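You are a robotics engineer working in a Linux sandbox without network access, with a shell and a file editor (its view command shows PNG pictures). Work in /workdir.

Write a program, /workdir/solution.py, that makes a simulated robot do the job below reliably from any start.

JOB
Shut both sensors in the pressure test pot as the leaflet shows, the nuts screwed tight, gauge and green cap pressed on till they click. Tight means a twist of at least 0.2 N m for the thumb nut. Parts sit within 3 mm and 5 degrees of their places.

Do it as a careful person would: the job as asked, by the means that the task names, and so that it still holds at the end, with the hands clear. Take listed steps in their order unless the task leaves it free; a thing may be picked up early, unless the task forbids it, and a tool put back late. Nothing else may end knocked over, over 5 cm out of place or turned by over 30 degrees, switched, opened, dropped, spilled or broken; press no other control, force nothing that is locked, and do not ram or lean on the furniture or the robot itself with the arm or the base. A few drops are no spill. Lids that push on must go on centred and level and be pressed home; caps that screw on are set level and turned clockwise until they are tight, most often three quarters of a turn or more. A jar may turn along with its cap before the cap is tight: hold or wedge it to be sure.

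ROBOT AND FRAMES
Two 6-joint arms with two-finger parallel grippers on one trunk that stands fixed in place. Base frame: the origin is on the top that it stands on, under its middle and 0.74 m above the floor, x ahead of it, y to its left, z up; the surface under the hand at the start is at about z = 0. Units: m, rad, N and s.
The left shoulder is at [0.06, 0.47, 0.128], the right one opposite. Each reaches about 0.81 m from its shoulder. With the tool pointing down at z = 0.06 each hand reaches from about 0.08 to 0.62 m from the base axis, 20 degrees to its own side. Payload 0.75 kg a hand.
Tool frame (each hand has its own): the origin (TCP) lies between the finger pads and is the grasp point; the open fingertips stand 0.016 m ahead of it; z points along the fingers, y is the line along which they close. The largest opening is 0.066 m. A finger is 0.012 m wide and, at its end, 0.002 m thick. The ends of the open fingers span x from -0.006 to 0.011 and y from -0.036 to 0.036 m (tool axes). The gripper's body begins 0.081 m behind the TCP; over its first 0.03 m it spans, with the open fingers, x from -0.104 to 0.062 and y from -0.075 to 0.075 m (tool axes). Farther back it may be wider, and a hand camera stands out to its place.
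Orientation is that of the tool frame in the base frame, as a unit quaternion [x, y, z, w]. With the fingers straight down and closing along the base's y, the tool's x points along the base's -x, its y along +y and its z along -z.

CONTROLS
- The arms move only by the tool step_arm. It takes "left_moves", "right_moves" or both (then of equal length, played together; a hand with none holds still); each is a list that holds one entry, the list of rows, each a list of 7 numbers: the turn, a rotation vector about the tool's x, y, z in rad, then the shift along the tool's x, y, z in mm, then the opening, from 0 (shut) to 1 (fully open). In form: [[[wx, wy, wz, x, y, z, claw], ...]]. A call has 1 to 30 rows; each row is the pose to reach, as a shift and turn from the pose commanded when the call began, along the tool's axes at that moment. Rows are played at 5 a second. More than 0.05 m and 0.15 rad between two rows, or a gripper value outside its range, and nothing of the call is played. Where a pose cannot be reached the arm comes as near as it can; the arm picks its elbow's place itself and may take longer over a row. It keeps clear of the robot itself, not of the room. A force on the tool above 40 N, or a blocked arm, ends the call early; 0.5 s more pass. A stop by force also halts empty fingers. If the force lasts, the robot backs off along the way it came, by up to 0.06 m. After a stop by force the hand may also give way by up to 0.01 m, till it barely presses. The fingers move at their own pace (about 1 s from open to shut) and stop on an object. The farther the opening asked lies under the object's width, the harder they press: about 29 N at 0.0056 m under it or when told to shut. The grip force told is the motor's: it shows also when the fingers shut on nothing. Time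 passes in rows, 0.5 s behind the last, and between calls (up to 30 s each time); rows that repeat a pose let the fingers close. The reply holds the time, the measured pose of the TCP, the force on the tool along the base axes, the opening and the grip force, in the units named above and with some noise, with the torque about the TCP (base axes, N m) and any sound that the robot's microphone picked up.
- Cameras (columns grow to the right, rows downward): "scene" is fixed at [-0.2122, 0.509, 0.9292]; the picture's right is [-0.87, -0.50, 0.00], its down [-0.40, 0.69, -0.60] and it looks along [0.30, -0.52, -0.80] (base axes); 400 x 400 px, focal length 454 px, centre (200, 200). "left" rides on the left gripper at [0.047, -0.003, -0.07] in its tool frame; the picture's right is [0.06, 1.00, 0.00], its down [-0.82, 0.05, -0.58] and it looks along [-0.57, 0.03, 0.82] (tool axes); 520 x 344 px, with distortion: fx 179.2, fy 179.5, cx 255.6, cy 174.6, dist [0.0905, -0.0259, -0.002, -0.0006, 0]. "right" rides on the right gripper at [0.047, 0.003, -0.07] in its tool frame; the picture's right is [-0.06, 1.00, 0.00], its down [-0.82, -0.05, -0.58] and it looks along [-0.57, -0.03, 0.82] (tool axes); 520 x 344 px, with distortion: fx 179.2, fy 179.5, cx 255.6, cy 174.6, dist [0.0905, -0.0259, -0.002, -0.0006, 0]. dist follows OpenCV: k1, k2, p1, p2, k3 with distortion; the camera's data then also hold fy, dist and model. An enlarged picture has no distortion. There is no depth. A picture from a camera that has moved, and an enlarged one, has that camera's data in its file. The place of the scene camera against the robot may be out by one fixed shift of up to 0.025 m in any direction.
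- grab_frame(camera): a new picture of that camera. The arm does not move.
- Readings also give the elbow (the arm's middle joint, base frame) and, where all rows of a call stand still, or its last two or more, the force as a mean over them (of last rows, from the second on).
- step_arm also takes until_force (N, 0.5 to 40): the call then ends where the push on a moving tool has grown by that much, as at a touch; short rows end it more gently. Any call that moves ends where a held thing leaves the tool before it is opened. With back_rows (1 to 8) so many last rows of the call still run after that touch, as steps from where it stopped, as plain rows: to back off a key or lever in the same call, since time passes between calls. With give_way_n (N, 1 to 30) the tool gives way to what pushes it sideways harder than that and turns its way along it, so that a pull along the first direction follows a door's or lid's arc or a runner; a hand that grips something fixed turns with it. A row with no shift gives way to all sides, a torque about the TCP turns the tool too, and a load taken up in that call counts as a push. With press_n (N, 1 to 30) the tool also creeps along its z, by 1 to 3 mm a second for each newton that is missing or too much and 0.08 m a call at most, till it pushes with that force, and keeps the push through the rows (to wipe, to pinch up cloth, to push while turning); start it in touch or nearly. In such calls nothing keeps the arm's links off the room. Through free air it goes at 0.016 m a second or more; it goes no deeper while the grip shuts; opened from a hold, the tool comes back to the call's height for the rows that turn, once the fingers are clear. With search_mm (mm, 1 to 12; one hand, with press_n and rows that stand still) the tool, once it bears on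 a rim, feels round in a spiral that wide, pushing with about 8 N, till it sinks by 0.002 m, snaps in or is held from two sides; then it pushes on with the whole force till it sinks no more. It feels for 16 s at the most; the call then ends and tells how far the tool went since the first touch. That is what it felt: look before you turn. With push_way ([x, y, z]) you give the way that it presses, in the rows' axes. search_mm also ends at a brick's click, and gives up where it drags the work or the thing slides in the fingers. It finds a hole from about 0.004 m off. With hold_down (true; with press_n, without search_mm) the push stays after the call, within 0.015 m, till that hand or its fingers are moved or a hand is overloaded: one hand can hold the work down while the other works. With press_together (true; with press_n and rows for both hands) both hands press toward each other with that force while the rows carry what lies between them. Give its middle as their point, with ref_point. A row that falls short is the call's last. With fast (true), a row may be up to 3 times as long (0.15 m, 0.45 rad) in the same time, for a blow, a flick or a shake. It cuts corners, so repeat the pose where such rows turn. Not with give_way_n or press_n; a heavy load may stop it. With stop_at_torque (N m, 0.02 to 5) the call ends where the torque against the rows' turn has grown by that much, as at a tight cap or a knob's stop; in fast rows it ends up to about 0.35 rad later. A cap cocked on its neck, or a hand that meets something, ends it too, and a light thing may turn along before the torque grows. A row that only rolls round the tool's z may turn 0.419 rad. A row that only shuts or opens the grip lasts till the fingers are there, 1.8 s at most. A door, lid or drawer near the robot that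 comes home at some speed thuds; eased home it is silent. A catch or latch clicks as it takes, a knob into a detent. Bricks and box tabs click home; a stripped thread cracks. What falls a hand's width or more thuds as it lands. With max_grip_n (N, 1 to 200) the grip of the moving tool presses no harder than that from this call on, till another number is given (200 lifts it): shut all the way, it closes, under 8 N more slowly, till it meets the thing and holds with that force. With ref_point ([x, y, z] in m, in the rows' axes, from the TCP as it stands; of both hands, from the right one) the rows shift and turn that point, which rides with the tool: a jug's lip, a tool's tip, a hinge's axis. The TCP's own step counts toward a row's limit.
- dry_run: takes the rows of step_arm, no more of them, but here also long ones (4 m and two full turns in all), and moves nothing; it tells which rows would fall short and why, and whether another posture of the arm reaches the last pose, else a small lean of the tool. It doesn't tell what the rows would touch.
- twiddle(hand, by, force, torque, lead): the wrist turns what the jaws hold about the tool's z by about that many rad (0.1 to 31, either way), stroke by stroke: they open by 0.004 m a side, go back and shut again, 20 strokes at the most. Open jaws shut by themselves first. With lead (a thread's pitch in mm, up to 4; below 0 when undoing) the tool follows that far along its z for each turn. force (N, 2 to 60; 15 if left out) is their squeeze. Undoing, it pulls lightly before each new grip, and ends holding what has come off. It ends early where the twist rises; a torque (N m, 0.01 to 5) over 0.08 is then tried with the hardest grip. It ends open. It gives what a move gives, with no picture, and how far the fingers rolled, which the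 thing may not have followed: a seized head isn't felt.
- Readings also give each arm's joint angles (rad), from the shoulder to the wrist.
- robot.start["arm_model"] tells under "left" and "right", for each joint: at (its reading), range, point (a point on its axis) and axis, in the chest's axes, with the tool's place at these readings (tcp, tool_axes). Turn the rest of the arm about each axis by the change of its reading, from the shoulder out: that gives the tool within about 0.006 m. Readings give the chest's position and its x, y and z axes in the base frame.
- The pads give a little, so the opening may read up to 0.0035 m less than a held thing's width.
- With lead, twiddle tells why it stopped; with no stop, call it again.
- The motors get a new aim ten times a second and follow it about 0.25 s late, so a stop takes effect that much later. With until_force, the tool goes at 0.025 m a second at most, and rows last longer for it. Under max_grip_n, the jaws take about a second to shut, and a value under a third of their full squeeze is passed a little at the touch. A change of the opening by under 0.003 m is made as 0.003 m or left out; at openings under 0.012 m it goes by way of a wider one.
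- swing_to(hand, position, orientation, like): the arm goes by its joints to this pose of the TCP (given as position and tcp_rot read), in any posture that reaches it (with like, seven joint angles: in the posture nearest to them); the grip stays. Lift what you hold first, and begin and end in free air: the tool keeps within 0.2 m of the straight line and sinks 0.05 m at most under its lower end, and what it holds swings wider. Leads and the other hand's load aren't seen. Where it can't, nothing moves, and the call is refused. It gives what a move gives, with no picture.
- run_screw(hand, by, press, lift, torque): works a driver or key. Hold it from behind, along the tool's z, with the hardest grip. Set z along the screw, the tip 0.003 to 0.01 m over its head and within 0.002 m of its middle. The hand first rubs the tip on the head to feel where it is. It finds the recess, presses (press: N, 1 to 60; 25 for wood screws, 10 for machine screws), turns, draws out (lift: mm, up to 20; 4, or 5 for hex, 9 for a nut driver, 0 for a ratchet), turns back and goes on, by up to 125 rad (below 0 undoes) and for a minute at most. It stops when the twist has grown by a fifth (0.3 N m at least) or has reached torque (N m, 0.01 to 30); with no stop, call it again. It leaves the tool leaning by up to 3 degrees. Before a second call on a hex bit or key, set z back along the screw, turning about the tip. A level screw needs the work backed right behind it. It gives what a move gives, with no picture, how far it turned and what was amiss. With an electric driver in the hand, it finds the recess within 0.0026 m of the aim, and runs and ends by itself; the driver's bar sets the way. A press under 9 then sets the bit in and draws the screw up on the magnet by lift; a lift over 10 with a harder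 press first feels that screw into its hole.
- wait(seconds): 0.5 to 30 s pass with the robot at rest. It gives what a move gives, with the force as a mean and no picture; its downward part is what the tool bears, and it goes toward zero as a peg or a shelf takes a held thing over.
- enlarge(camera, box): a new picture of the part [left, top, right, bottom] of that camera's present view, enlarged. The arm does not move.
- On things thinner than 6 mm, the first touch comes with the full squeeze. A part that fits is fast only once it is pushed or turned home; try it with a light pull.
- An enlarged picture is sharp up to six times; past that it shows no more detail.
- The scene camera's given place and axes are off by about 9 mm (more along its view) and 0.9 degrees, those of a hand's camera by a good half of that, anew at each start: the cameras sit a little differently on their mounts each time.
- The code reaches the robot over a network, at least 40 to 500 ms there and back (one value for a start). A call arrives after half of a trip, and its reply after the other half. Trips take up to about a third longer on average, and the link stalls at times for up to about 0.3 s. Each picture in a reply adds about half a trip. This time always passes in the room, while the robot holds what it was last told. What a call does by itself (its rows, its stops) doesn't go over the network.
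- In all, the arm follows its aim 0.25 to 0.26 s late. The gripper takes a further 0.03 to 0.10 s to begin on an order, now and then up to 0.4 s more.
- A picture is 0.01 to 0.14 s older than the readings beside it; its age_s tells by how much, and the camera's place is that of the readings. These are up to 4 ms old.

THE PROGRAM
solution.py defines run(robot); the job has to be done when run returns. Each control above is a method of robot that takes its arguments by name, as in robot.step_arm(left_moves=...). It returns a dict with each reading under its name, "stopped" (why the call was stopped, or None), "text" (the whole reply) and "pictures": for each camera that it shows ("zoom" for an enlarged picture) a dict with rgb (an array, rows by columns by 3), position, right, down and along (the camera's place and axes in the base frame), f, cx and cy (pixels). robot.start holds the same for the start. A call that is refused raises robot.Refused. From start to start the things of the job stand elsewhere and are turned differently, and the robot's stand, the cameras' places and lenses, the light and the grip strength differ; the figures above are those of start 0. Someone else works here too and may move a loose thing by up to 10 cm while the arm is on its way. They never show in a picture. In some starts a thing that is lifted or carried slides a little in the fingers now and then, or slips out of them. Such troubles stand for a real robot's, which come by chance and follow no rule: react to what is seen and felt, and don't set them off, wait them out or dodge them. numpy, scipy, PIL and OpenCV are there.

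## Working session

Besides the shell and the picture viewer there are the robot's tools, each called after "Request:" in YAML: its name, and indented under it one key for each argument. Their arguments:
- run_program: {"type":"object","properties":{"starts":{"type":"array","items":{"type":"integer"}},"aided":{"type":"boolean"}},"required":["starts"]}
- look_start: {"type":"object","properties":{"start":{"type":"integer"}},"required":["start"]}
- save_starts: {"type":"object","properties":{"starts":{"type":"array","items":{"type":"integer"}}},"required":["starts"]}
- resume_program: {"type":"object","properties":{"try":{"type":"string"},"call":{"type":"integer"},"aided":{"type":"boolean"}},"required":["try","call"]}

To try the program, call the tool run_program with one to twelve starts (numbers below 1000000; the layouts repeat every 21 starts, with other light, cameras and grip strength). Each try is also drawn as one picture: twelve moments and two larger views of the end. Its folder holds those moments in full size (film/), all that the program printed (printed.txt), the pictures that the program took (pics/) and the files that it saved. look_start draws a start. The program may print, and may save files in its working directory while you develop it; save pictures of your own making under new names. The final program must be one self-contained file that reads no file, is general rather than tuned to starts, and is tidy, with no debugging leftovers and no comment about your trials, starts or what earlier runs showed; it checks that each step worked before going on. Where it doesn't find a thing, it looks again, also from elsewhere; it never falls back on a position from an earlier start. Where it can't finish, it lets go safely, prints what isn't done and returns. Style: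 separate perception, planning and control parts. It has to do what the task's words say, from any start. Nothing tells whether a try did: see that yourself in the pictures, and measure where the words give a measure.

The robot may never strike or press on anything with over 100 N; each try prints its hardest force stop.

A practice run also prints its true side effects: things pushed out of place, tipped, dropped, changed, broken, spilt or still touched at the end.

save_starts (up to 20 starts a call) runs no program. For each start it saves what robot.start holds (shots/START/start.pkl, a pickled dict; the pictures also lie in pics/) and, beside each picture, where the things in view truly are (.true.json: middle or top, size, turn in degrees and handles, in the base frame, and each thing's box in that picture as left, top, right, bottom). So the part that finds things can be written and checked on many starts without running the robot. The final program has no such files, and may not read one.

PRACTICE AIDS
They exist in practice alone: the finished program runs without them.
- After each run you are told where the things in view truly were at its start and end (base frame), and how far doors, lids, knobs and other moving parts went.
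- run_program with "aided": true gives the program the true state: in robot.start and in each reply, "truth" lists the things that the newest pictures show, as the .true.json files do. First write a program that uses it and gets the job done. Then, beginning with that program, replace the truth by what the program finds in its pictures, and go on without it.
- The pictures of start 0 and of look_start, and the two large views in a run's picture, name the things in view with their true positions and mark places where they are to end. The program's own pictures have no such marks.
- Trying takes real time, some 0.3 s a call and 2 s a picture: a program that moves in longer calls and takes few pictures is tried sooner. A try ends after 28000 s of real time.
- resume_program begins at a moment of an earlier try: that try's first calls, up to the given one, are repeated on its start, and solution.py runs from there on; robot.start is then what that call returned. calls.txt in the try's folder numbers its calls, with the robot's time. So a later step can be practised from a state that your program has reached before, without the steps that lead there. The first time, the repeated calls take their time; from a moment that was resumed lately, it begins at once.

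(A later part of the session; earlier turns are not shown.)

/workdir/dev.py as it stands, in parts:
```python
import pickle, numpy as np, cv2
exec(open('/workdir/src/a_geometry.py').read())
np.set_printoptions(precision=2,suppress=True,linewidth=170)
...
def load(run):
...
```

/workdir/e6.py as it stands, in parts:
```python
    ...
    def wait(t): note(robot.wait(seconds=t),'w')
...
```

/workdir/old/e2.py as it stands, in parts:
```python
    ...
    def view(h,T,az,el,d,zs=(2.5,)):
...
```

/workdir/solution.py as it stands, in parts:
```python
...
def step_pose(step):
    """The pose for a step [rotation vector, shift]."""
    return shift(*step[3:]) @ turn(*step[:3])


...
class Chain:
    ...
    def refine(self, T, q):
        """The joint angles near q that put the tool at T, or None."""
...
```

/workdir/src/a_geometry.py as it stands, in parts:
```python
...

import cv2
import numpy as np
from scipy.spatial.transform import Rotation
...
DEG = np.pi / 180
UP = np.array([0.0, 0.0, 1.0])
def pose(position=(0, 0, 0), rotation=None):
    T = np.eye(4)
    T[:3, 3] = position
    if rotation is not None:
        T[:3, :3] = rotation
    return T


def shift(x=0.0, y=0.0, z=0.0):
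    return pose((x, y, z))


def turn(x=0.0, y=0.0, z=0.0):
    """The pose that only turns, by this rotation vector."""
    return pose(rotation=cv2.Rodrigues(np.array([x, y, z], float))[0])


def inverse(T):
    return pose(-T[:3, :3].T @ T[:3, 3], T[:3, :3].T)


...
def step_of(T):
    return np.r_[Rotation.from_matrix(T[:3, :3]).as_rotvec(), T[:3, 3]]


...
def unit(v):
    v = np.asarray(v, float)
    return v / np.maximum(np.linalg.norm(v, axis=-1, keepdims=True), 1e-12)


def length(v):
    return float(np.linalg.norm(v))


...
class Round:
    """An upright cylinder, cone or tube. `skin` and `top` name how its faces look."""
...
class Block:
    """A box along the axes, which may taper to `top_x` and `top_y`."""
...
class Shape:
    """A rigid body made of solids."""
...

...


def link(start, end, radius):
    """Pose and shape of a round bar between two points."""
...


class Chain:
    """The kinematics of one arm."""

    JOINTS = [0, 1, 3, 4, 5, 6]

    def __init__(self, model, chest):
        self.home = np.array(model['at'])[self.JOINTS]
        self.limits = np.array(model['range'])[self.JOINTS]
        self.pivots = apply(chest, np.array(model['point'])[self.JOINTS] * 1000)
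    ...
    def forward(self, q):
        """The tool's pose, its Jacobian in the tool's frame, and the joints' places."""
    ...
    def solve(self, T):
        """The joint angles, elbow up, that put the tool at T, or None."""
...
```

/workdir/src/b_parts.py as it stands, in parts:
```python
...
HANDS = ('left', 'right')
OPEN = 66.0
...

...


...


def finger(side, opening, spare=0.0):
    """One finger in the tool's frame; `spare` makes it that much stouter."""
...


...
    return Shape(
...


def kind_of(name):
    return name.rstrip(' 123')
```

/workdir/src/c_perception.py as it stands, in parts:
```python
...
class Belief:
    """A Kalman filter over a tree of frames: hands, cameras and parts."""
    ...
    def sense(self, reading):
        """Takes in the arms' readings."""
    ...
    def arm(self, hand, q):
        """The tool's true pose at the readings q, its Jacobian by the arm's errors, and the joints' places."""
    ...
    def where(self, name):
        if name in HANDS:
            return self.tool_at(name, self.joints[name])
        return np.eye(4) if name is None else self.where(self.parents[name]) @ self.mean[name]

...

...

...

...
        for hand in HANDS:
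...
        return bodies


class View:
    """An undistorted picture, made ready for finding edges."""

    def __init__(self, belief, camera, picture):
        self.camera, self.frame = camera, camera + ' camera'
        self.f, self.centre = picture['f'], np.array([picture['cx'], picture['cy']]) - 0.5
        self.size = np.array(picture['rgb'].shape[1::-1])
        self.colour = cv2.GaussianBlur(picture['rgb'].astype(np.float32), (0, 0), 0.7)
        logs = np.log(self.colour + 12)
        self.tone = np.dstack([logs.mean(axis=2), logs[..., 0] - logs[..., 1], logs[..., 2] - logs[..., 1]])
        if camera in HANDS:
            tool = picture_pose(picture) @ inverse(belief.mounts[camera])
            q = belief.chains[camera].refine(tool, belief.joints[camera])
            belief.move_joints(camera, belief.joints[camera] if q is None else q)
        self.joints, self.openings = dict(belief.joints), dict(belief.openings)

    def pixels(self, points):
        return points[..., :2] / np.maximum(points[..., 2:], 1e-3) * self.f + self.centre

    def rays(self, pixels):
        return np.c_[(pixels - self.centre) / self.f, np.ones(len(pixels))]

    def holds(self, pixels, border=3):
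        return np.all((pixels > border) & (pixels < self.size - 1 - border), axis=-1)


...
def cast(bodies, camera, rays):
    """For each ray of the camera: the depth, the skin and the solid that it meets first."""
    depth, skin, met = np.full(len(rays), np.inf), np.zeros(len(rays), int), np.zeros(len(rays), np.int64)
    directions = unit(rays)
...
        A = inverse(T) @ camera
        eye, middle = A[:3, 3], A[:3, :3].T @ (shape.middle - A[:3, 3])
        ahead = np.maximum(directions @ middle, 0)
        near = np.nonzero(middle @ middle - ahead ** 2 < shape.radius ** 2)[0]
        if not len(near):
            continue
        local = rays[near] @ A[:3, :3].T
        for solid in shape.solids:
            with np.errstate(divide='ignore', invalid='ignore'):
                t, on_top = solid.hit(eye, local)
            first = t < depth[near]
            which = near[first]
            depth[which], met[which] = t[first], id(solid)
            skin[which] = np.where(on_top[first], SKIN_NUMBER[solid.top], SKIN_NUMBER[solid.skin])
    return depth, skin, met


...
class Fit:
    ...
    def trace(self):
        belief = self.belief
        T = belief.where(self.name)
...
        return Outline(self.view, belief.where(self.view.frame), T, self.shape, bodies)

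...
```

```bash
cd /workdir
python3 - <<'E'
import re
p='/workdir/src/b_parts.py'; s=open(p).read()
a=s.index('FINGER = dict'); b=s.index('def kind_of')
s=s[:a]+'''MAST = [(np.eye(4), Shape(Round('robot', 52, 0, 62), Round('robot', 35, 62, 106))),
        link((-3, 0, 100), (-195, 0, 710), 23)]


def across(side, opening, inner, outer):
    return tuple(sorted((side * (opening / 2 + inner), side * (opening / 2 + outer))))


def finger(side, opening, spare=0.0):
    """One finger in the tool's frame; `spare` makes it that much stouter."""
    return Block('robot', (-23.3 - spare, 20 + spare), across(side, opening, 6 - spare, 28.8 + spare),
                 (-45, 14.56 + spare), top_x=(-1.46 - spare, 8.54 + spare),
                 top_y=across(side, opening, -0.1 - spare, 1.56 + spare))


@functools.lru_cache(None)
def gripper(opening):
    """The gripper with its cameras in the tool's frame, for an opening in whole mm."""
    return Shape(
        *[finger(side, opening, 1.0) for side in (1, -1)],
        *[Block('robot', (-25, 22), across(side, opening, 4, 38), (-73, -42)) for side in (1, -1)],
        Block('robot', (-19, 19), (-75, 75), (-102, -72)),
        Block('robot', (-43, -19), (-13, 13), (-135, -85)),
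        Block('robot', (-110, -58), (-26, 26), (-145, -88)),
        Block('robot', (19, 64), (-14, 14), (-112, -82)),
        Block('robot', (-42, 32), (-36, 36), (-225, -102)))


'''+s[b:]
open(p,'w').write(s)
p='/workdir/src/a_geometry.py'; s=open(p).read()
s=s.replace("import cv2\n","import functools\n\nimport cv2\n",1); open(p,'w').write(s)
p='/workdir/src/c_perception.py'; s=open(p).read()
a=s.index('    def blockers'); b=s.index('class View')
s=s[:a]+'''    def limbs(self, hand, q):
        """Poses and shapes of an arm, without its gripper."""
        pivots = self.arm(hand, q)[2]
        shoulder, elbow, wrist = pivots[[1, 2, 4]]
        return [link(shoulder * (1, 1, 0), shoulder + 35 * UP, 62), link(shoulder, elbow, 48), link(elbow, wrist, 36)]

    def hand_body(self, hand):
        return self.where(hand), gripper(round(self.openings[hand]))

    def blockers(self):
        """Poses and shapes of all that may hide a part from a camera."""
        bodies = [(self.where(name), shape) for name, shape in self.parts.items()] + MAST
        for hand in HANDS:
            bodies += [self.hand_body(hand)] + self.limbs(hand, self.joints[hand])
        return bodies


'''+s[b:]
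s=s.replace("for _, T, shape in bodies:","for T, shape in bodies:")
s=s.replace('''        bodies = belief.blockers(self.view.camera)
        if self.name not in belief.parts:
            bodies = [(self.name, T, self.shape)]
''','''        bodies = belief.blockers() if self.name in belief.parts else [(T, self.shape)]
''')
open(p,'w').write(s)
p='/workdir/src/a_geometry.py'; s=open(p).read()
a=s.index('def link('); b=s.index('class Chain')
s=s[:a]+'''@functools.lru_cache(None)
def bar(radius, span):
    return Shape(Round('robot', radius, 0, span))


def link(start, end, radius):
    """Pose and shape of a round bar between two points."""
    span = np.subtract(end, start)
    side = unit(np.cross(span, (0.36, 0.48, 0.8)))
    return pose(start, np.c_[side, np.cross(unit(span), side), unit(span)]), bar(radius, round(length(span)))


'''+s[b:]
open(p,'w').write(s)
E
cat > src/e_control.py <<'E'


# ======================================================================
# Control: moving soft joints with friction to where they are wanted.
# ======================================================================

class Friction:
    """How far a joint's aim must lead the joint before it moves, either way. Learnt while moving."""

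    def __init__(self):
        self.state = np.c_[np.zeros(6), np.ones(6)]
        self.cov = np.tile(np.diag([0.004 ** 2, 0.25 ** 2]), (6, 1, 1))

    @staticmethod
    def usual(reach):
        return np.array([2.5, 4 + 0.033 * reach, 8.5, 2.5, 4.0, 3.0]) * 1e-3

    def lead(self, reach, ways):
        return self.state[:, 0] + ways * self.state[:, 1] * self.usual(reach)

    def forget(self, middle, width):
        self.cov[:, 0, 0] += np.minimum(middle, 0.02) ** 2
        self.cov[:, 1, 1] += width ** 2

    def learn(self, reach, ways, shortfall):
        rows = np.c_[np.ones(6), ways * self.usual(reach)] * (ways != 0)[:, None]
        shared = np.einsum('jab,jb->ja', self.cov, rows)
        gain = shared / ((shared * rows).sum(axis=1) + 6e-4 ** 2)[:, None]
        self.state += gain * shortfall[:, None]
        self.state[:, 1] = np.clip(self.state[:, 1], 0.2, 2.5)
        self.cov -= gain[:, :, None] * shared[:, None, :]


class Arm:
    """Drives one arm. Rows count from the commanded pose, so that pose is kept track of."""

    def __init__(self, robot, belief, hand):
        self.robot, self.belief, self.hand = robot, belief, hand
        self.chain, self.friction = belief.chains[hand], Friction()
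        self.command = self.chain.forward(self.joints)[0]
        self.opening, self.reply = OPEN, robot.start

    @property
    def joints(self):
        return self.belief.joints[self.hand]

    @property
    def tool(self):
        return self.belief.where(self.hand)

    def reach(self, q):
        return length((self.chain.forward(q)[0][:3, 3] - self.chain.shoulder)[:2])

    def take(self, reply):
        self.reply = reply
        self.belief.sense(reply)
        return reply

    def anchor(self):
        """Commands the present pose outright, after which the commanded pose is known."""
        T = self.chain.forward(self.joints + self.friction.state[:, 0])[0]
        self.take(self.robot.swing_to(
            hand=self.hand, position=(T[:3, 3] / 1000).tolist(),
            orientation=Rotation.from_matrix(T[:3, :3]).as_quat().tolist(),
            like=np.insert(self.joints, 2, 0.0).tolist()))
        self.command = T

    def play(self, aims, **options):
        """Plays joint aims as rows; tells whether all of them ran."""
        for first in range(0, len(aims), 30):
            poses = [self.chain.forward(aim)[0] for aim in aims[first:first + 30]]
            rows = [step_of(inverse(self.command) @ T).tolist() + [self.opening / OPEN] for T in poses]
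            self.take(self.robot.step_arm(**{self.hand + '_moves': [rows]}, **options))
            self.command = poses[-1]
            if self.reply['stopped']:
                self.command = self.chain.forward(self.joints + self.friction.state[:, 0])[0]
                self.friction.forget(np.full(6, 0.02), 0.0)
                return False
        return True

    def follow(self, path, learn=True):
        """Leads the joints along a path, each by its friction, and eases off at the end."""
        start, aims, ways = self.joints, [], np.zeros(6)
        for before, q in zip([start] + path[:-1], path):
            ways = np.where(np.abs(q - before) > 2e-4, np.sign(q - before), ways)
            lead = self.friction.lead(self.reach(q), ways)
            aims += [q + lead] if aims else [before + lead, q + lead]
        goal, reach = path[-1], self.reach(path[-1])
        done = self.play(aims + [aims[-1], goal + self.friction.lead(reach, 0)])
        travel = length(goal - start)
        self.friction.forget(np.full(6, 3e-4 + 0.015 * travel), 0.02 + 0.1 * min(travel, 1))
        if done and learn:
            stuck = (self.joints - start) * ways < np.minimum(3e-4, np.abs(goal - start) / 3)
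            self.friction.learn(reach, ways, goal - self.joints + stuck * ways * 0.1 * self.friction.usual(reach))
        return done
E
cat > e8.py <<'E'
import pickle
def run(robot):
    B=Belief(robot.start); rec=[]; rng=np.random.default_rng(0)
    dn=lambda yaw: turn(z=yaw*DEG)[:3,:3]@np.diag([-1.,1,-1])
    for h,s in (('left',1),('right',-1)):
        A=Arm(robot,B,h); q0=A.joints; A.anchor(); print(h,'anchor moved',np.round((A.joints-q0)*1000,1),A.reply['t'],A.reply['text'][:200].replace('\n',' | '))
        def go(q,tag,n=1):
            q0=A.joints; A.follow([q0+(q-q0)*k/n for k in range(1,n+1)])
            rec.append(dict(h=h,tag=tag,want=q-q0,miss=A.joints-q,st=A.friction.state.copy(),cart=step_of(inverse(A.chain.forward(q)[0])@A.chain.forward(A.joints)[0]),t=A.reply['t']))
        for P in ([220,0,215],[250,300*s,200]):
            T=pose(P,dn(-65*s)); q=A.chain.solve(T)
            go(A.chain.solve(shift(z=15)@T),'arrive',25)
            for i in range(3): go(q,'fix')
            for i in range(6):
                q=A.chain.solve(shift(*rng.normal(0,1.5,3))@T)
                go(q,'new'); go(q,'fix')
            q1=A.joints; A.take(robot.wait(seconds=5)); print('creep 5s',np.round((A.joints-q1)*1000,1))
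            for i in range(8): go(A.chain.solve(shift(z=-2*i)@T),'down')
            go(q,'up',3)
        go(A.chain.home,'home',20)
    pickle.dump(rec,open('rec.pkl','wb'))
E
cat src/*.py e8.py > solution.py
cat > t5.py <<'E'
from lab import *
np.set_printoptions(precision=1,suppress=True,linewidth=190,formatter={'float':lambda x:f'{x:4.1f}'})
rec=pickle.load(open(sys.argv[1]+'/rec.pkl','rb'))
for r in rec[:int(sys.argv[2])]: print(r['tag'].ljust(6),np.clip(r['want']*1000,-99,99),'miss',r['miss']*1000,'xyz',r['cart'][3:],'c',r['st'][:,0]*1000,'s',r['st'][:,1])
for h in HANDS:
  for tag in ('arrive','new','fix','down'):
    R=[r for r in rec if r['tag']==tag and r['h']==h]; print(h,tag,np.sqrt(np.mean([r['miss']**2 for r in R],0))*1000,np.sqrt(np.mean([r['cart'][3:]**2 for r in R],0)).round(2).tolist())
  print(R[-1]['st'].T*[[1000],[1]])
E
```

```text
(no output)
```

Request:
run_program:
  starts: [1]
  aided: true

```text
start 1: the program crashed; ended at 102 s after 57 calls; force stops 0; side effects: none; picture: runs/011_start1/film.png
truly, at the start (base frame, m): test pot base middle [0.245, 0.006, 0.065], turned -83.0 degrees; lower seal middle [0.053, 0.201, 0.012], turned -75.0 degrees; sensor cradle middle [0.075, 0.338, 0.01], turned -101.0 degrees; finished sensor middle [0.042, -0.1, 0.038], turned -93.0 degrees; finished sensor middle [0.076, -0.101, 0.038], turned -93.0 degrees; clear barrel middle [0.21, 0.342, 0.045], turned -108.0 degrees; upper seal middle [0.263, 0.182, 0.004], turned -71.0 degrees; pot lid middle [0.204, -0.187, 0.018], turned -97.0 degrees; thumb nut middle [0.137, -0.305, 0.008], turned -90.0 degrees; thumb nut middle [0.318, -0.346, 0.008], turned -89.0 degrees; thumb nut middle [0.362, -0.225, 0.008], turned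 -57.0 degrees; pressure gauge middle [0.056, -0.177, 0.027], turned -93.0 degrees; inlet cap middle [0.19, -0.373, 0.007], turned -116.0 degrees; leaflet middle [0.524, 0.061, 0.133], turned -105.0 degrees; sensor holder middle [0.058, -0.131, 0.008], turned -93.0 degrees; seal rest middle [0.053, 0.201, 0.005], turned -75.0 degrees
truly, at the end (base frame, m): test pot base middle [0.245, 0.006, 0.065], turned -83.0 degrees; lower seal middle [0.053, 0.201, 0.012], turned -75.0 degrees; sensor cradle middle [0.075, 0.338, 0.01], turned -101.0 degrees; finished sensor middle [0.042, -0.1, 0.038], turned -93.0 degrees; finished sensor middle [0.076, -0.101, 0.038], turned -93.0 degrees; clear barrel middle [0.21, 0.342, 0.045], turned -108.0 degrees; upper seal middle [0.263, 0.182, 0.004], turned -71.0 degrees; pot lid middle [0.204, -0.187, 0.018], turned -97.0 degrees; thumb nut middle [0.137, -0.305, 0.008], turned -90.0 degrees; thumb nut middle [0.318, -0.346, 0.008], turned -89.0 degrees; thumb nut middle [0.362, -0.225, 0.008], turned -57.0 degrees; pressure gauge middle [0.056, -0.177, 0.027], turned -93.0 degrees; inlet cap middle [0.19, -0.373, 0.007], turned -116.0 degrees; leaflet middle [0.524, 0.061, 0.133], turned -105.0 degrees; sensor holder middle [0.058, -0.131, 0.008], turned -93.0 degrees; seal rest middle [0.053, 0.201, 0.005], turned -75.0 degrees
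left anchor moved [  0.8   7.8  26.1  -0.6 -11.6  -1.2] 1.3 t: 1.3 | left_position: [0.2905, -0.0096, 0.2037] | left_tcp_rot: [0.001, 1.0, 0.017, -0.007] | left_contact_force: [1.5, -2.1, 1.7] | left_ft_torque: [0.17, 0.1, 0.0] | left_gripper_width: 0.066 | left_grasp_for
creep 5s [ 0.8  0.2 -3.4 -2.   3.4  0.1]
creep 5s [ 1.2 -1.1 -0.1 -0.5 -0.8 -0.1]
right anchor moved [ 0.5  0.1 -0.1 -0.2 -0.   0.1] 98.1 t: 98.1 | left_position: [0.29, -0.0097, 0.2005] | left_tcp_rot: [0.001, 1.0, 0.018, -0.009] | left_contact_force: [4.0, -8.1, 1.5] | left_ft_torque: [0.14, 0.12, 0.0] | left_gripper_width: 0.066 | left_grasp_for
Traceback (most recent call last):
  File "solution.py", line 857, in run
    for i in range(3): go(q,'fix')
                       ~~^^^^^^^^^
  File "solution.py", line 852, in go
    q0=A.joints; A.follow([q0+(q-q0)*k/n for k in range(1,n+1)])
                 ~~~~~~~~^^^^^^^^^^^^^^^^^^^^^^^^^^^^^^^^^^^^^^^
  File "solution.py", line 838, in follow
    done = self.play(aims + [aims[-1], goal + self.friction.lead(reach, 0)])
  File "solution.py", line 822, in play
    self.take(self.robot.step_arm(**{self.hand + '_moves': [rows]}, **options))
              ~~~~~~~~~~~~~~~~~~~^^^^^^^^^^^^^^^^^^^^^^^^^^^^^^^^^^^^^^^^^^^^^
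Refused: row 2 steps farther than a row can; nothing moved
```

```bash
cd /workdir && R=$(ls -d runs/* | tail -1); cat $R/printed.txt; python3 t5.py $R 26
```

```text
left anchor moved [  0.8   7.8  26.1  -0.6 -11.6  -1.2] 1.3 t: 1.3 | left_position: [0.2905, -0.0096, 0.2037] | left_tcp_rot: [0.001, 1.0, 0.017, -0.007] | left_contact_force: [1.5, -2.1, 1.7] | left_ft_torque: [0.17, 0.1, 0.0] | left_gripper_width: 0.066 | left_grasp_for
creep 5s [ 0.8  0.2 -3.4 -2.   3.4  0.1]
creep 5s [ 1.2 -1.1 -0.1 -0.5 -0.8 -0.1]
right anchor moved [ 0.5  0.1 -0.1 -0.2 -0.   0.1] 98.1 t: 98.1 | left_position: [0.29, -0.0097, 0.2005] | left_tcp_rot: [0.001, 1.0, 0.018, -0.009] | left_contact_force: [4.0, -8.1, 1.5] | left_ft_torque: [0.14, 0.12, 0.0] | left_gripper_width: 0.066 | left_grasp_for
Traceback (most recent call last):
  File "solution.py", line 857, in run
    for i in range(3): go(q,'fix')
                       ~~^^^^^^^^^
  File "solution.py", line 852, in go
    q0=A.joints; A.follow([q0+(q-q0)*k/n for k in range(1,n+1)])
                 ~~~~~~~~^^^^^^^^^^^^^^^^^^^^^^^^^^^^^^^^^^^^^^^
  File "solution.py", line 838, in follow
    done = self.play(aims + [aims[-1], goal + self.friction.lead(reach, 0)])
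  File "solution.py", line 822, in play
    self.take(self.robot.step_arm(**{self.hand + '_moves': [rows]}, **options))
              ~~~~~~~~~~~~~~~~~~~^^^^^^^^^^^^^^^^^^^^^^^^^^^^^^^^^^^^^^^^^^^^^
Refused: row 2 steps farther than a row can; nothing movedTraceback (most recent call last):
  File "/workdir/t5.py", line 3, in <module>
    rec=pickle.load(open(sys.argv[1]+'/rec.pkl','rb'))
                    ~~~~^^^^^^^^^^^^^^^^^^^^^^^^^^^^^
FileNotFoundError: [Errno 2] No such file or directory: 'runs/011_start1/rec.pkl'
```

```bash
cd /workdir && python3 - <<'E'
p='/workdir/src/e_control.py'; s=open(p).read()
a=s.index('    def play('); b=s.index('    def follow(')
s=s[:a]+'''    def play(self, aims, **options):
        """Plays joint aims as rows; tells whether all of them ran."""
        poses = []
        for aim in aims:
            before = poses[-1] if poses else self.command
            step = step_of(inverse(before) @ self.chain.forward(aim)[0])
            count = int(max(length(step[:3]) / 0.14, length(step[3:]) / 47)) + 1
            poses += [before @ step_pose(step * (k + 1) / count) for k in range(count)]
        while poses:
            turned = [length(step_of(inverse(self.command) @ T)[:3]) > 2.8 for T in poses[:30]] + [True]
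            batch, poses = poses[:turned.index(True)], poses[turned.index(True):]
            rows = [step_of(inverse(self.command) @ T).tolist() + [self.opening / OPEN] for T in batch]
            self.take(self.robot.step_arm(**{self.hand + '_moves': [rows]}, **options))
            self.command = batch[-1]
            if self.reply['stopped']:
                self.command = self.chain.forward(self.joints + self.friction.state[:, 0])[0]
                self.friction.forget(np.full(6, 0.02), 0.0)
                return False
        return True

'''+s[b:]
open(p,'w').write(s)
E
cat src/*.py e8.py > solution.py
```

```text
(no output)
```

Request:
run_program:
  starts: [0]
  aided: true

```text
start 0: the program ran to its end; ended at 222 s after 108 calls; force stops 0; side effects: none; picture: runs/012_start0/film.png
truly, at the start (base frame, m): test pot base middle [0.195, -0.022, 0.065], turned -90.0 degrees; lower seal middle [0.031, 0.144, 0.012], turned -80.0 degrees; sensor cradle middle [-0.01, 0.258, 0.01], turned -88.0 degrees; finished sensor middle [0.041, -0.19, 0.038], turned -68.0 degrees; finished sensor middle [0.072, -0.177, 0.038], turned -68.0 degrees; clear barrel middle [0.189, 0.306, 0.045], turned -89.0 degrees; upper seal middle [0.254, 0.171, 0.004], turned -85.0 degrees; pot lid middle [0.273, -0.213, 0.018], turned -80.0 degrees; thumb nut middle [0.216, -0.366, 0.008], turned -96.0 degrees; thumb nut middle [0.164, -0.373, 0.008], turned -81.0 degrees; thumb nut middle [0.292, -0.349, 0.008], turned -85.0 degrees; pressure gauge middle [0.085, -0.254, 0.027], turned -68.0 degrees; safety goggles middle [0.6, 0.54, 0.037], turned -76.0 degrees; sensor holder middle [0.068, -0.212, 0.008], turned -68.0 degrees; leaflet middle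 [0.499, -0.048, 0.133], turned -98.0 degrees
truly, at the end (base frame, m): test pot base middle [0.195, -0.022, 0.065], turned -90.0 degrees; lower seal middle [0.031, 0.144, 0.012], turned -80.0 degrees; sensor cradle middle [-0.01, 0.258, 0.01], turned -88.0 degrees; finished sensor middle [0.041, -0.19, 0.038], turned -68.0 degrees; finished sensor middle [0.072, -0.177, 0.038], turned -68.0 degrees; clear barrel middle [0.189, 0.306, 0.045], turned -89.0 degrees; upper seal middle [0.254, 0.171, 0.004], turned -85.0 degrees; pot lid middle [0.273, -0.213, 0.018], turned -80.0 degrees; thumb nut middle [0.216, -0.366, 0.008], turned -96.0 degrees; thumb nut middle [0.164, -0.373, 0.008], turned -81.0 degrees; thumb nut middle [0.292, -0.349, 0.008], turned -85.0 degrees; pressure gauge middle [0.085, -0.254, 0.027], turned -68.0 degrees; safety goggles middle [0.6, 0.54, 0.037], turned -76.0 degrees; sensor holder middle [0.068, -0.212, 0.008], turned -68.0 degrees; leaflet middle [0.499, -0.048, 0.133], turned -98.0 degrees
left anchor moved [ 0.2  0.8  0.8  0.1 -0.9  0.1] 0.9 t: 0.9 | left_position: [0.3971, 0.4693, 0.2673] | left_tcp_rot: [-0.001, 1.0, 0.001, -0.004] | left_contact_force: [0.8, 0.0, 2.6] | left_ft_torque: [0.01, 0.0, 0.02] | left_gripper_width: 0.066 | left_grasp_for
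creep 5s [ 1.9 -0.6 -2.3 -0.2  0.3 -0.3]
creep 5s [ 1.3 -0.7  2.  -0.5 -1.   0.8]
right anchor moved [ 0.3  0.2  0.1 -0.4  0.1  0.1] 112.5 t: 112.5 | left_position: [0.3971, 0.4685, 0.2669] | left_tcp_rot: [0.001, 1.0, 0.002, -0.006] | left_contact_force: [0.7, -0.1, 0.0] | left_ft_torque: [-0.03, 0.0, -0.04] | left_gripper_width: 0.066 | left_grasp
creep 5s [ 0.5  0.4 -6.3 -1.3  3.3  0.1]
creep 5s [-0.3 -0.3 -0.4 -0.3 -0.4 -0.1]
```

```bash
cd /workdir && R=$(ls -d runs/* | tail -1); cut -c1-80 $R/printed.txt; python3 t5.py $R 26
```

```text
left anchor moved [ 0.2  0.8  0.8  0.1 -0.9  0.1] 0.9 t: 0.9 | left_position: [0
creep 5s [ 1.9 -0.6 -2.3 -0.2  0.3 -0.3]
creep 5s [ 1.3 -0.7  2.  -0.5 -1.   0.8]
right anchor moved [ 0.3  0.2  0.1 -0.4  0.1  0.1] 112.5 t: 112.5 | left_positio
creep 5s [ 0.5  0.4 -6.3 -1.3  3.3  0.1]
creep 5s [-0.3 -0.3 -0.4 -0.3 -0.4 -0.1]
arrive [99.0 99.0 -99.0  1.8 99.0 99.0] miss [ 1.4 19.4  9.8  1.8 -3.4  4.0] xyz [-1.2 -1.2 12.5] c [-1.4 -18.0 -9.7  0.0  3.4 -4.0] s [ 1.0  0.9  1.0  1.0  1.0  1.0]
fix    [-1.4 -38.2 73.5 -1.8 -61.1 -4.0] miss [ 1.9  8.1  1.7 -1.7  0.9  2.5] xyz [-0.2 -0.6  4.5] c [-3.1 -22.1 -10.7  1.7  2.8 -5.9] s [ 1.1  1.1  0.9  1.0  1.1  1.2]
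fix    [-1.9 -8.1 -1.7  1.7 -0.9 -2.5] miss [-0.9  1.9 -8.2  5.2 -0.6 -8.1] xyz [-1.4 -0.7 -1.5] c [-2.6 -22.8 -6.7 -1.1  3.1 -1.7] s [ 1.1  1.2  0.5  0.3  1.0  0.9]
fix    [ 0.9 -1.9  8.2 -5.2  0.6  8.1] miss [-0.8 -7.3  9.9  0.1  1.3 -1.3] xyz [ 2.3  0.6 -0.7] c [-2.1 -20.2 -11.1 -1.1  2.4 -1.1] s [ 1.2  1.0  0.2  0.3  0.9  1.1]
new    [ 0.6  9.6 -17.1 -0.1  3.6  1.1] miss [-1.0  6.3 -4.0  0.6  6.6 -1.2] xyz [ 0.2  0.4  2.0] c [-1.4 -23.2 -9.1 -1.1 -1.0 -0.3] s [ 1.3  0.9  0.2  0.3  0.7  1.1]
fix    [ 1.0 -6.3  4.0 -0.6 -6.6  1.2] miss [-0.8  6.0 -7.0  0.1  1.7 -1.1] xyz [-1.2  0.2  1.0] c [-0.9 -26.4 -5.4 -1.2 -1.8  0.4] s [ 1.3  1.1  0.4  0.3  0.8  1.2]
new    [ 1.2 -3.5  4.1 -0.1 -1.3  1.6] miss [-0.4  2.7 -6.5  1.6  1.8  0.2] xyz [-0.8 -0.2 -0.5] c [-0.7 -27.2 -2.5 -1.2 -2.7  0.3] s [ 1.3  1.1  0.5  0.3  0.8  1.2]
fix    [ 0.4 -2.7  6.5 -1.6 -1.8 -0.2] miss [ 0.1 -4.4  2.9 -2.3 -2.0  0.1] xyz [ 0.3  0.4 -1.4] c [-0.8 -25.9 -3.7  0.2 -1.9  0.3] s [ 1.3  1.0  0.5  0.3  0.8  1.2]
new    [-5.0 -5.2 18.8  2.3 -10.0 -5.0] miss [ 1.2  3.6  1.6 -1.9 -5.1  0.4] xyz [-1.1 -0.3  2.3] c [-1.5 -27.5 -4.6  1.3  1.2  0.1] s [ 1.4  1.1  0.5  0.4  0.8  1.2]
fix    [-1.2 -3.6 -1.6  1.9  5.1 -0.4] miss [ 0.2 -0.6  1.1 -0.4  3.0  0.1] xyz [ 0.8  0.1  0.0] c [-1.6 -27.3 -5.1  1.5 -0.3  0.0] s [ 1.4  1.1  0.5  0.4  0.6  1.2]
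new    [ 8.7  6.8 -15.4  0.4  5.1  8.8] miss [-3.0 -4.6  7.8 -0.2 -2.0 -1.8] xyz [ 0.9  1.6  0.0] c [ 0.2 -25.1 -9.3  1.6  0.9  1.0] s [ 1.6  1.2  0.6  0.4  0.7  1.3]
fix    [ 3.0  4.6 -7.8  0.2  2.0  1.8] miss [ 1.6  5.2 -4.5  2.1  4.4  1.5] xyz [-0.1 -1.2  1.3] c [-0.6 -26.9 -7.2  1.6 -1.3  0.3] s [ 1.5  1.1  0.6  0.4  0.6  1.2]
new    [ 1.1 -12.7 23.7 -2.1 -16.1  1.2] miss [-1.6 -9.8  9.4  3.6 -8.0 -2.5] xyz [ 0.6  0.2 -2.1] c [ 0.6 -22.0 -12.8 -1.0  3.8  2.2] s [ 1.5  0.9  0.4  0.6  0.4  1.3]
fix    [ 1.6  9.8 -9.4 -3.6  8.0  2.5] miss [-0.6 -3.6 -2.7 -0.4  3.5 -1.7] xyz [ 0.6  0.4 -2.6] c [ 1.0 -20.3 -11.4 -0.8  1.8  3.2] s [ 1.5  1.0  0.3  0.6  0.3  1.3]
new    [-3.6 11.4 -15.1  0.4  6.5 -2.6] miss [ 1.9  1.0 -0.9  1.4  5.2  0.1] xyz [ 1.0 -1.1  0.2] c [-0.1 -20.8 -10.9 -1.6 -1.2  3.1] s [ 1.6  1.0  0.3  0.5  0.2  1.3]
fix    [-1.9 -1.0  0.9 -1.4 -5.2 -0.1] miss [-2.2  0.5 -2.2 -3.0 -0.0  2.8] xyz [-0.5  1.6 -0.4] c [ 0.9 -21.0 -9.5 -0.2 -1.2  3.1] s [ 1.6  1.0  0.4  0.4  0.2  1.3]
down   [-2.3 -1.6  5.8  3.1  0.1 -5.2] miss [ 2.5  1.1 -4.2 -2.0  2.8  4.6] xyz [-0.0 -0.9 -0.7] c [-0.4 -21.3 -7.8  0.7 -1.2  0.5] s [ 1.6  1.0  0.4  0.5  0.2  1.4]
down   [-2.5 -3.1 14.3  2.0 -11.0 -4.6] miss [ 1.0  3.5 -2.5  0.1 -1.4  2.9] xyz [-0.9 -0.6  1.0] c [-1.0 -23.6 -6.4  0.6 -0.3 -1.2] s [ 1.6  1.1  0.5  0.4  0.2  1.4]
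down   [-1.0 -5.4 12.5 -0.1 -6.6 -2.9] miss [-1.3  3.9  4.6  2.0 -4.3  0.0] xyz [-0.5  0.2  3.3] c [-0.3 -25.2 -8.8  0.6  2.1 -1.2] s [ 1.6  1.1  0.4  0.4  0.2  1.4]
down   [ 1.3 -5.7  5.2 -2.0 -3.7 -0.0] miss [ 1.3 -0.9  6.5  2.3 -4.3 -1.9] xyz [ 0.3 -1.1  1.5] c [-1.0 -24.9 -11.9 -1.0  4.3 -1.2] s [ 1.6  1.1  0.4  0.5  0.2  1.4]
down   [-1.3 -0.8  3.1 -2.3 -3.6  1.9] miss [-0.5 -6.5 -0.1 -1.9  0.4  0.4] xyz [ 0.5  0.7 -3.2] c [-0.8 -22.9 -11.9 -0.0  4.1 -1.5] s [ 1.5  1.0  0.4  0.5  0.2  1.4]
down   [ 0.5  4.9  9.5  1.9 -8.2 -0.4] miss [ 1.0  1.4 -5.4  1.6  8.1 -1.2] xyz [ 0.8 -0.7 -0.9] c [-1.3 -23.6 -9.2 -0.8 -0.4 -0.8] s [ 1.5  1.0  0.4  0.4  0.2  1.3]
down   [-1.0 -2.9 14.6 -1.6 -15.8  1.2] miss [-2.1  0.7  3.6  1.7 -4.6  0.6] xyz [-0.5  0.7  1.4] c [-0.0 -23.9 -11.3 -2.0  2.5 -1.2] s [ 1.4  1.0  0.4  0.5  0.2  1.3]
down   [ 2.1 -2.1  5.5 -1.7 -3.0 -0.6] miss [ 1.9 -4.5  2.4 -2.2 -0.3 -1.9] xyz [ 0.7 -0.4 -1.5] c [-1.0 -22.4 -12.4 -0.9  2.6 -0.3] s [ 1.4  0.9  0.4  0.5  0.2  1.3]
up     [ 0.7 17.9 -70.8  2.2 55.2  4.6] miss [ 2.7 -0.2 -6.3 -0.4  0.9 -2.0] xyz [-0.6 -1.4 -2.0] c [-3.4 -22.3 -7.5 -0.6  1.9  1.5] s [ 1.4  0.9  0.3  0.5  0.2  1.3]
arrive [-99.0 -99.0 99.0 -0.0 -99.0 -99.0] miss [-6.6 -11.5 -5.6  1.9  5.4 -1.6] xyz [ 1.3  0.8 -4.6] c [ 3.2 -10.8 -1.9 -0.6 -3.5  3.1] s [ 1.4  0.9  0.3  0.5  0.2  1.3]
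left arrive [ 4.8 15.9  8.0  1.8  4.5  3.0] [1.25, 1.03, 9.41]
left new [ 1.9  5.0  5.4  1.6  4.0  2.3] [0.98, 0.79, 1.16]
left fix [ 2.0  4.0  3.9  1.9  2.0  3.2] [0.83, 0.75, 1.45]
left down [ 1.7  2.7  3.3  1.8  3.2  3.4] [0.52, 0.53, 1.44]
[[ 0.5 -11.3 -3.5 -0.8 -1.5 -0.3]
 [ 0.5  1.0  0.7  0.4  0.4  0.6]]
right arrive [ 1.7 17.9  4.9  1.9  3.2  3.2] [0.58, 0.06, 9.71]
right new [ 1.8  1.7  4.9  1.7  3.4  2.8] [0.54, 0.46, 1.11]
right fix [ 1.9  4.0  3.4  2.1  2.9  2.7] [0.58, 0.4, 1.52]
right down [ 1.4  2.8  2.8  1.4  2.3  3.6] [0.48, 0.57, 0.78]
[[ 2.2 -9.0 -8.4 -0.8 -0.2 -1.1]
 [ 0.7  1.2  1.1  0.8  0.8  1.3]]
```

```bash
cd /workdir && cat > e9.py <<'E'
import pickle
def run(robot):
    B=Belief(robot.start); rec=[]; rng=np.random.default_rng(0)
    C={h:B.chains[h].forward(B.joints[h])[0] for h in HANDS}
    def move(fn,tag=None):
        kw={}
        for h in HANDS:
            Ts=fn(h); kw[h+'_moves']=[[step_of(inverse(C[h])@T).tolist()+[1.0] for T in Ts]]; C[h]=Ts[-1]
        r=robot.step_arm(**kw); B.sense(r)
        if tag: rec.append(dict(tag=tag,C=dict(C),q=dict(B.joints)))
    dn=lambda yaw: turn(z=yaw*DEG)[:3,:3]@np.diag([-1.,1,-1])
    G={'left':pose((550,470,300),dn(0)),'right':pose((560,-470,170),dn(0))}; G['left']=pose((520,500,200),dn(0))
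    def line(a,b,n): s=step_of(inverse(a)@b); return [a@step_pose(s*k/n) for k in range(1,n+1)]
    move(lambda h:line(C[h],G[h],12))
    for tag,n,off,vary in (('same',3,(0,0,0,0,0,-35),0),('vert',3,(0,0,0,0,0,-35),1),('vertslow',14,(0,0,0,0,0,-35),1),('diag',3,(.02,0,.02,8,12,-35),1),('diagslow',14,(.02,0,.02,8,12,-35),1)):
        for i in range(9):
            D=step_pose(rng.normal(0,1,6)*[.004,.004,.004,1.5,1.5,1.5]*vary)
            move(lambda h:line(C[h],G[h]@D@step_pose(np.array(off)),3)); move(lambda h:line(C[h],G[h]@D,n),tag)
    pickle.dump(rec,open('rec.pkl','wb'))
E
cat src/*.py e9.py > solution.py
cat > t6.py <<'E'
from lab import *
np.set_printoptions(precision=1,suppress=True,linewidth=190,formatter={'float':lambda x:f'{x:5.2f}'})
rec=pickle.load(open(sys.argv[1]+'/rec.pkl','rb')); B=Belief(pickle.load(open('shots/0/start.pkl','rb')))
for h in HANDS:
  K=B.chains[h]
  for tag in dict.fromkeys(r['tag'] for r in rec):
    R=[r for r in rec if r['tag']==tag][1:]
    S=np.array([step_of(inverse(r['C'][h])@K.forward(r['q'][h])[0]) for r in R])*([1000]*3+[1]*3)
    Q=np.array([r['q'][h]-K.refine(r['C'][h],r['q'][h]) for r in R])*1000
    print(h.ljust(5),tag.ljust(9),'cart sd',S.std(0),'joint sd',Q.std(0),'mean',Q.mean(0))
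E
```

```text
(no output)
```

Request:
run_program:
  starts: [0]
  aided: true

```text
start 0: the program ran to its end; ended at 173 s after 91 calls; force stops 0; side effects: none; picture: runs/013_start0/film.png
truly, at the start (base frame, m): test pot base middle [0.195, -0.022, 0.065], turned -90.0 degrees; lower seal middle [0.031, 0.144, 0.012], turned -80.0 degrees; sensor cradle middle [-0.01, 0.258, 0.01], turned -88.0 degrees; finished sensor middle [0.041, -0.19, 0.038], turned -68.0 degrees; finished sensor middle [0.072, -0.177, 0.038], turned -68.0 degrees; clear barrel middle [0.189, 0.306, 0.045], turned -89.0 degrees; upper seal middle [0.254, 0.171, 0.004], turned -85.0 degrees; pot lid middle [0.273, -0.213, 0.018], turned -80.0 degrees; thumb nut middle [0.216, -0.366, 0.008], turned -96.0 degrees; thumb nut middle [0.164, -0.373, 0.008], turned -81.0 degrees; thumb nut middle [0.292, -0.349, 0.008], turned -85.0 degrees; pressure gauge middle [0.085, -0.254, 0.027], turned -68.0 degrees; safety goggles middle [0.6, 0.54, 0.037], turned -76.0 degrees; sensor holder middle [0.068, -0.212, 0.008], turned -68.0 degrees; leaflet middle [0.499, -0.048, 0.133], turned -98.0 degrees
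truly, at the end (base frame, m): test pot base middle [0.195, -0.022, 0.065], turned -90.0 degrees; lower seal middle [0.031, 0.144, 0.012], turned -80.0 degrees; sensor cradle middle [-0.01, 0.258, 0.01], turned -88.0 degrees; finished sensor middle [0.041, -0.19, 0.038], turned -68.0 degrees; finished sensor middle [0.072, -0.177, 0.038], turned -68.0 degrees; clear barrel middle [0.189, 0.306, 0.045], turned -89.0 degrees; upper seal middle [0.254, 0.171, 0.004], turned -85.0 degrees; pot lid middle [0.273, -0.213, 0.018], turned -80.0 degrees; thumb nut middle [0.216, -0.366, 0.008], turned -96.0 degrees; thumb nut middle [0.164, -0.373, 0.008], turned -81.0 degrees; thumb nut middle [0.292, -0.349, 0.008], turned -85.0 degrees; pressure gauge middle [0.085, -0.254, 0.027], turned -68.0 degrees; safety goggles middle [0.6, 0.54, 0.037], turned -76.0 degrees; box of wood screws middle [0.64, -0.55, 0.026], turned -98.0 degrees; leaflet middle [0.499, -0.048, 0.133], turned -98.0 degrees
```

```bash
cd /workdir && R=$(ls -d runs/* | tail -1); cut -c1-80 $R/printed.txt; python3 t6.py $R
```

```text
left  same      cart sd [ 0.12  1.18  0.22  0.17  0.16  0.73] joint sd [ 0.29  0.40  2.51  0.10  1.94  0.28] mean [ 0.25  9.85 -8.88 -0.21  8.39  0.17]
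left  vert      cart sd [ 2.18  6.04  2.96  0.58  0.71  3.30] joint sd [ 2.13  5.90  4.03  1.83  2.57  3.08] mean [-0.30 17.94 -10.25  1.22  7.85 -1.15]
left  vertslow  cart sd [ 2.29  5.93  1.69  0.22  0.61  2.84] joint sd [ 1.37  4.87  3.49  2.37  2.67  2.25] mean [-0.60 17.69 -10.87  2.14  7.80 -1.99]
left  diag      cart sd [ 1.22  7.92  1.65  0.84  0.37  3.95] joint sd [ 0.82  8.40  4.57  1.21  3.36  1.79] mean [-5.21  6.22 -13.18  5.32 11.44 -6.97]
left  diagslow  cart sd [ 2.42  5.74  2.98  0.56  0.44  2.37] joint sd [ 1.44  6.01  3.95  2.41  3.09  3.11] mean [-5.05 -0.29 -10.68  3.91  9.54 -4.04]
right same      cart sd [ 0.11  2.37  0.23  0.20  0.18  1.53] joint sd [ 0.32  1.82  3.17  0.11  2.24  0.10] mean [-1.57 19.20 -16.72  5.51 14.66  4.09]
right vert      cart sd [ 2.92  7.20  2.44  0.34  0.59  3.39] joint sd [ 1.96  6.77  3.36  2.94  3.10  1.98] mean [-3.54 21.96 -11.28  7.30  8.97 -1.29]
right vertslow  cart sd [ 2.37  6.37  1.88  0.30  0.54  3.09] joint sd [ 0.69  5.58  2.42  2.41  2.19  1.61] mean [-3.43 28.75 -17.50  8.14 11.92 -2.72]
right diag      cart sd [ 2.38  7.77  1.33  0.48  0.35  4.10] joint sd [ 1.49  7.48  6.01  2.36  4.02  1.89] mean [ 0.78  8.34 -16.19  3.47 11.49  5.07]
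right diagslow  cart sd [ 1.69  5.32  2.14  0.61  0.48  2.42] joint sd [ 1.39  6.39  4.24  1.68  2.66  2.96] mean [ 1.84  1.62 -15.07  2.63 11.31  4.03]
```

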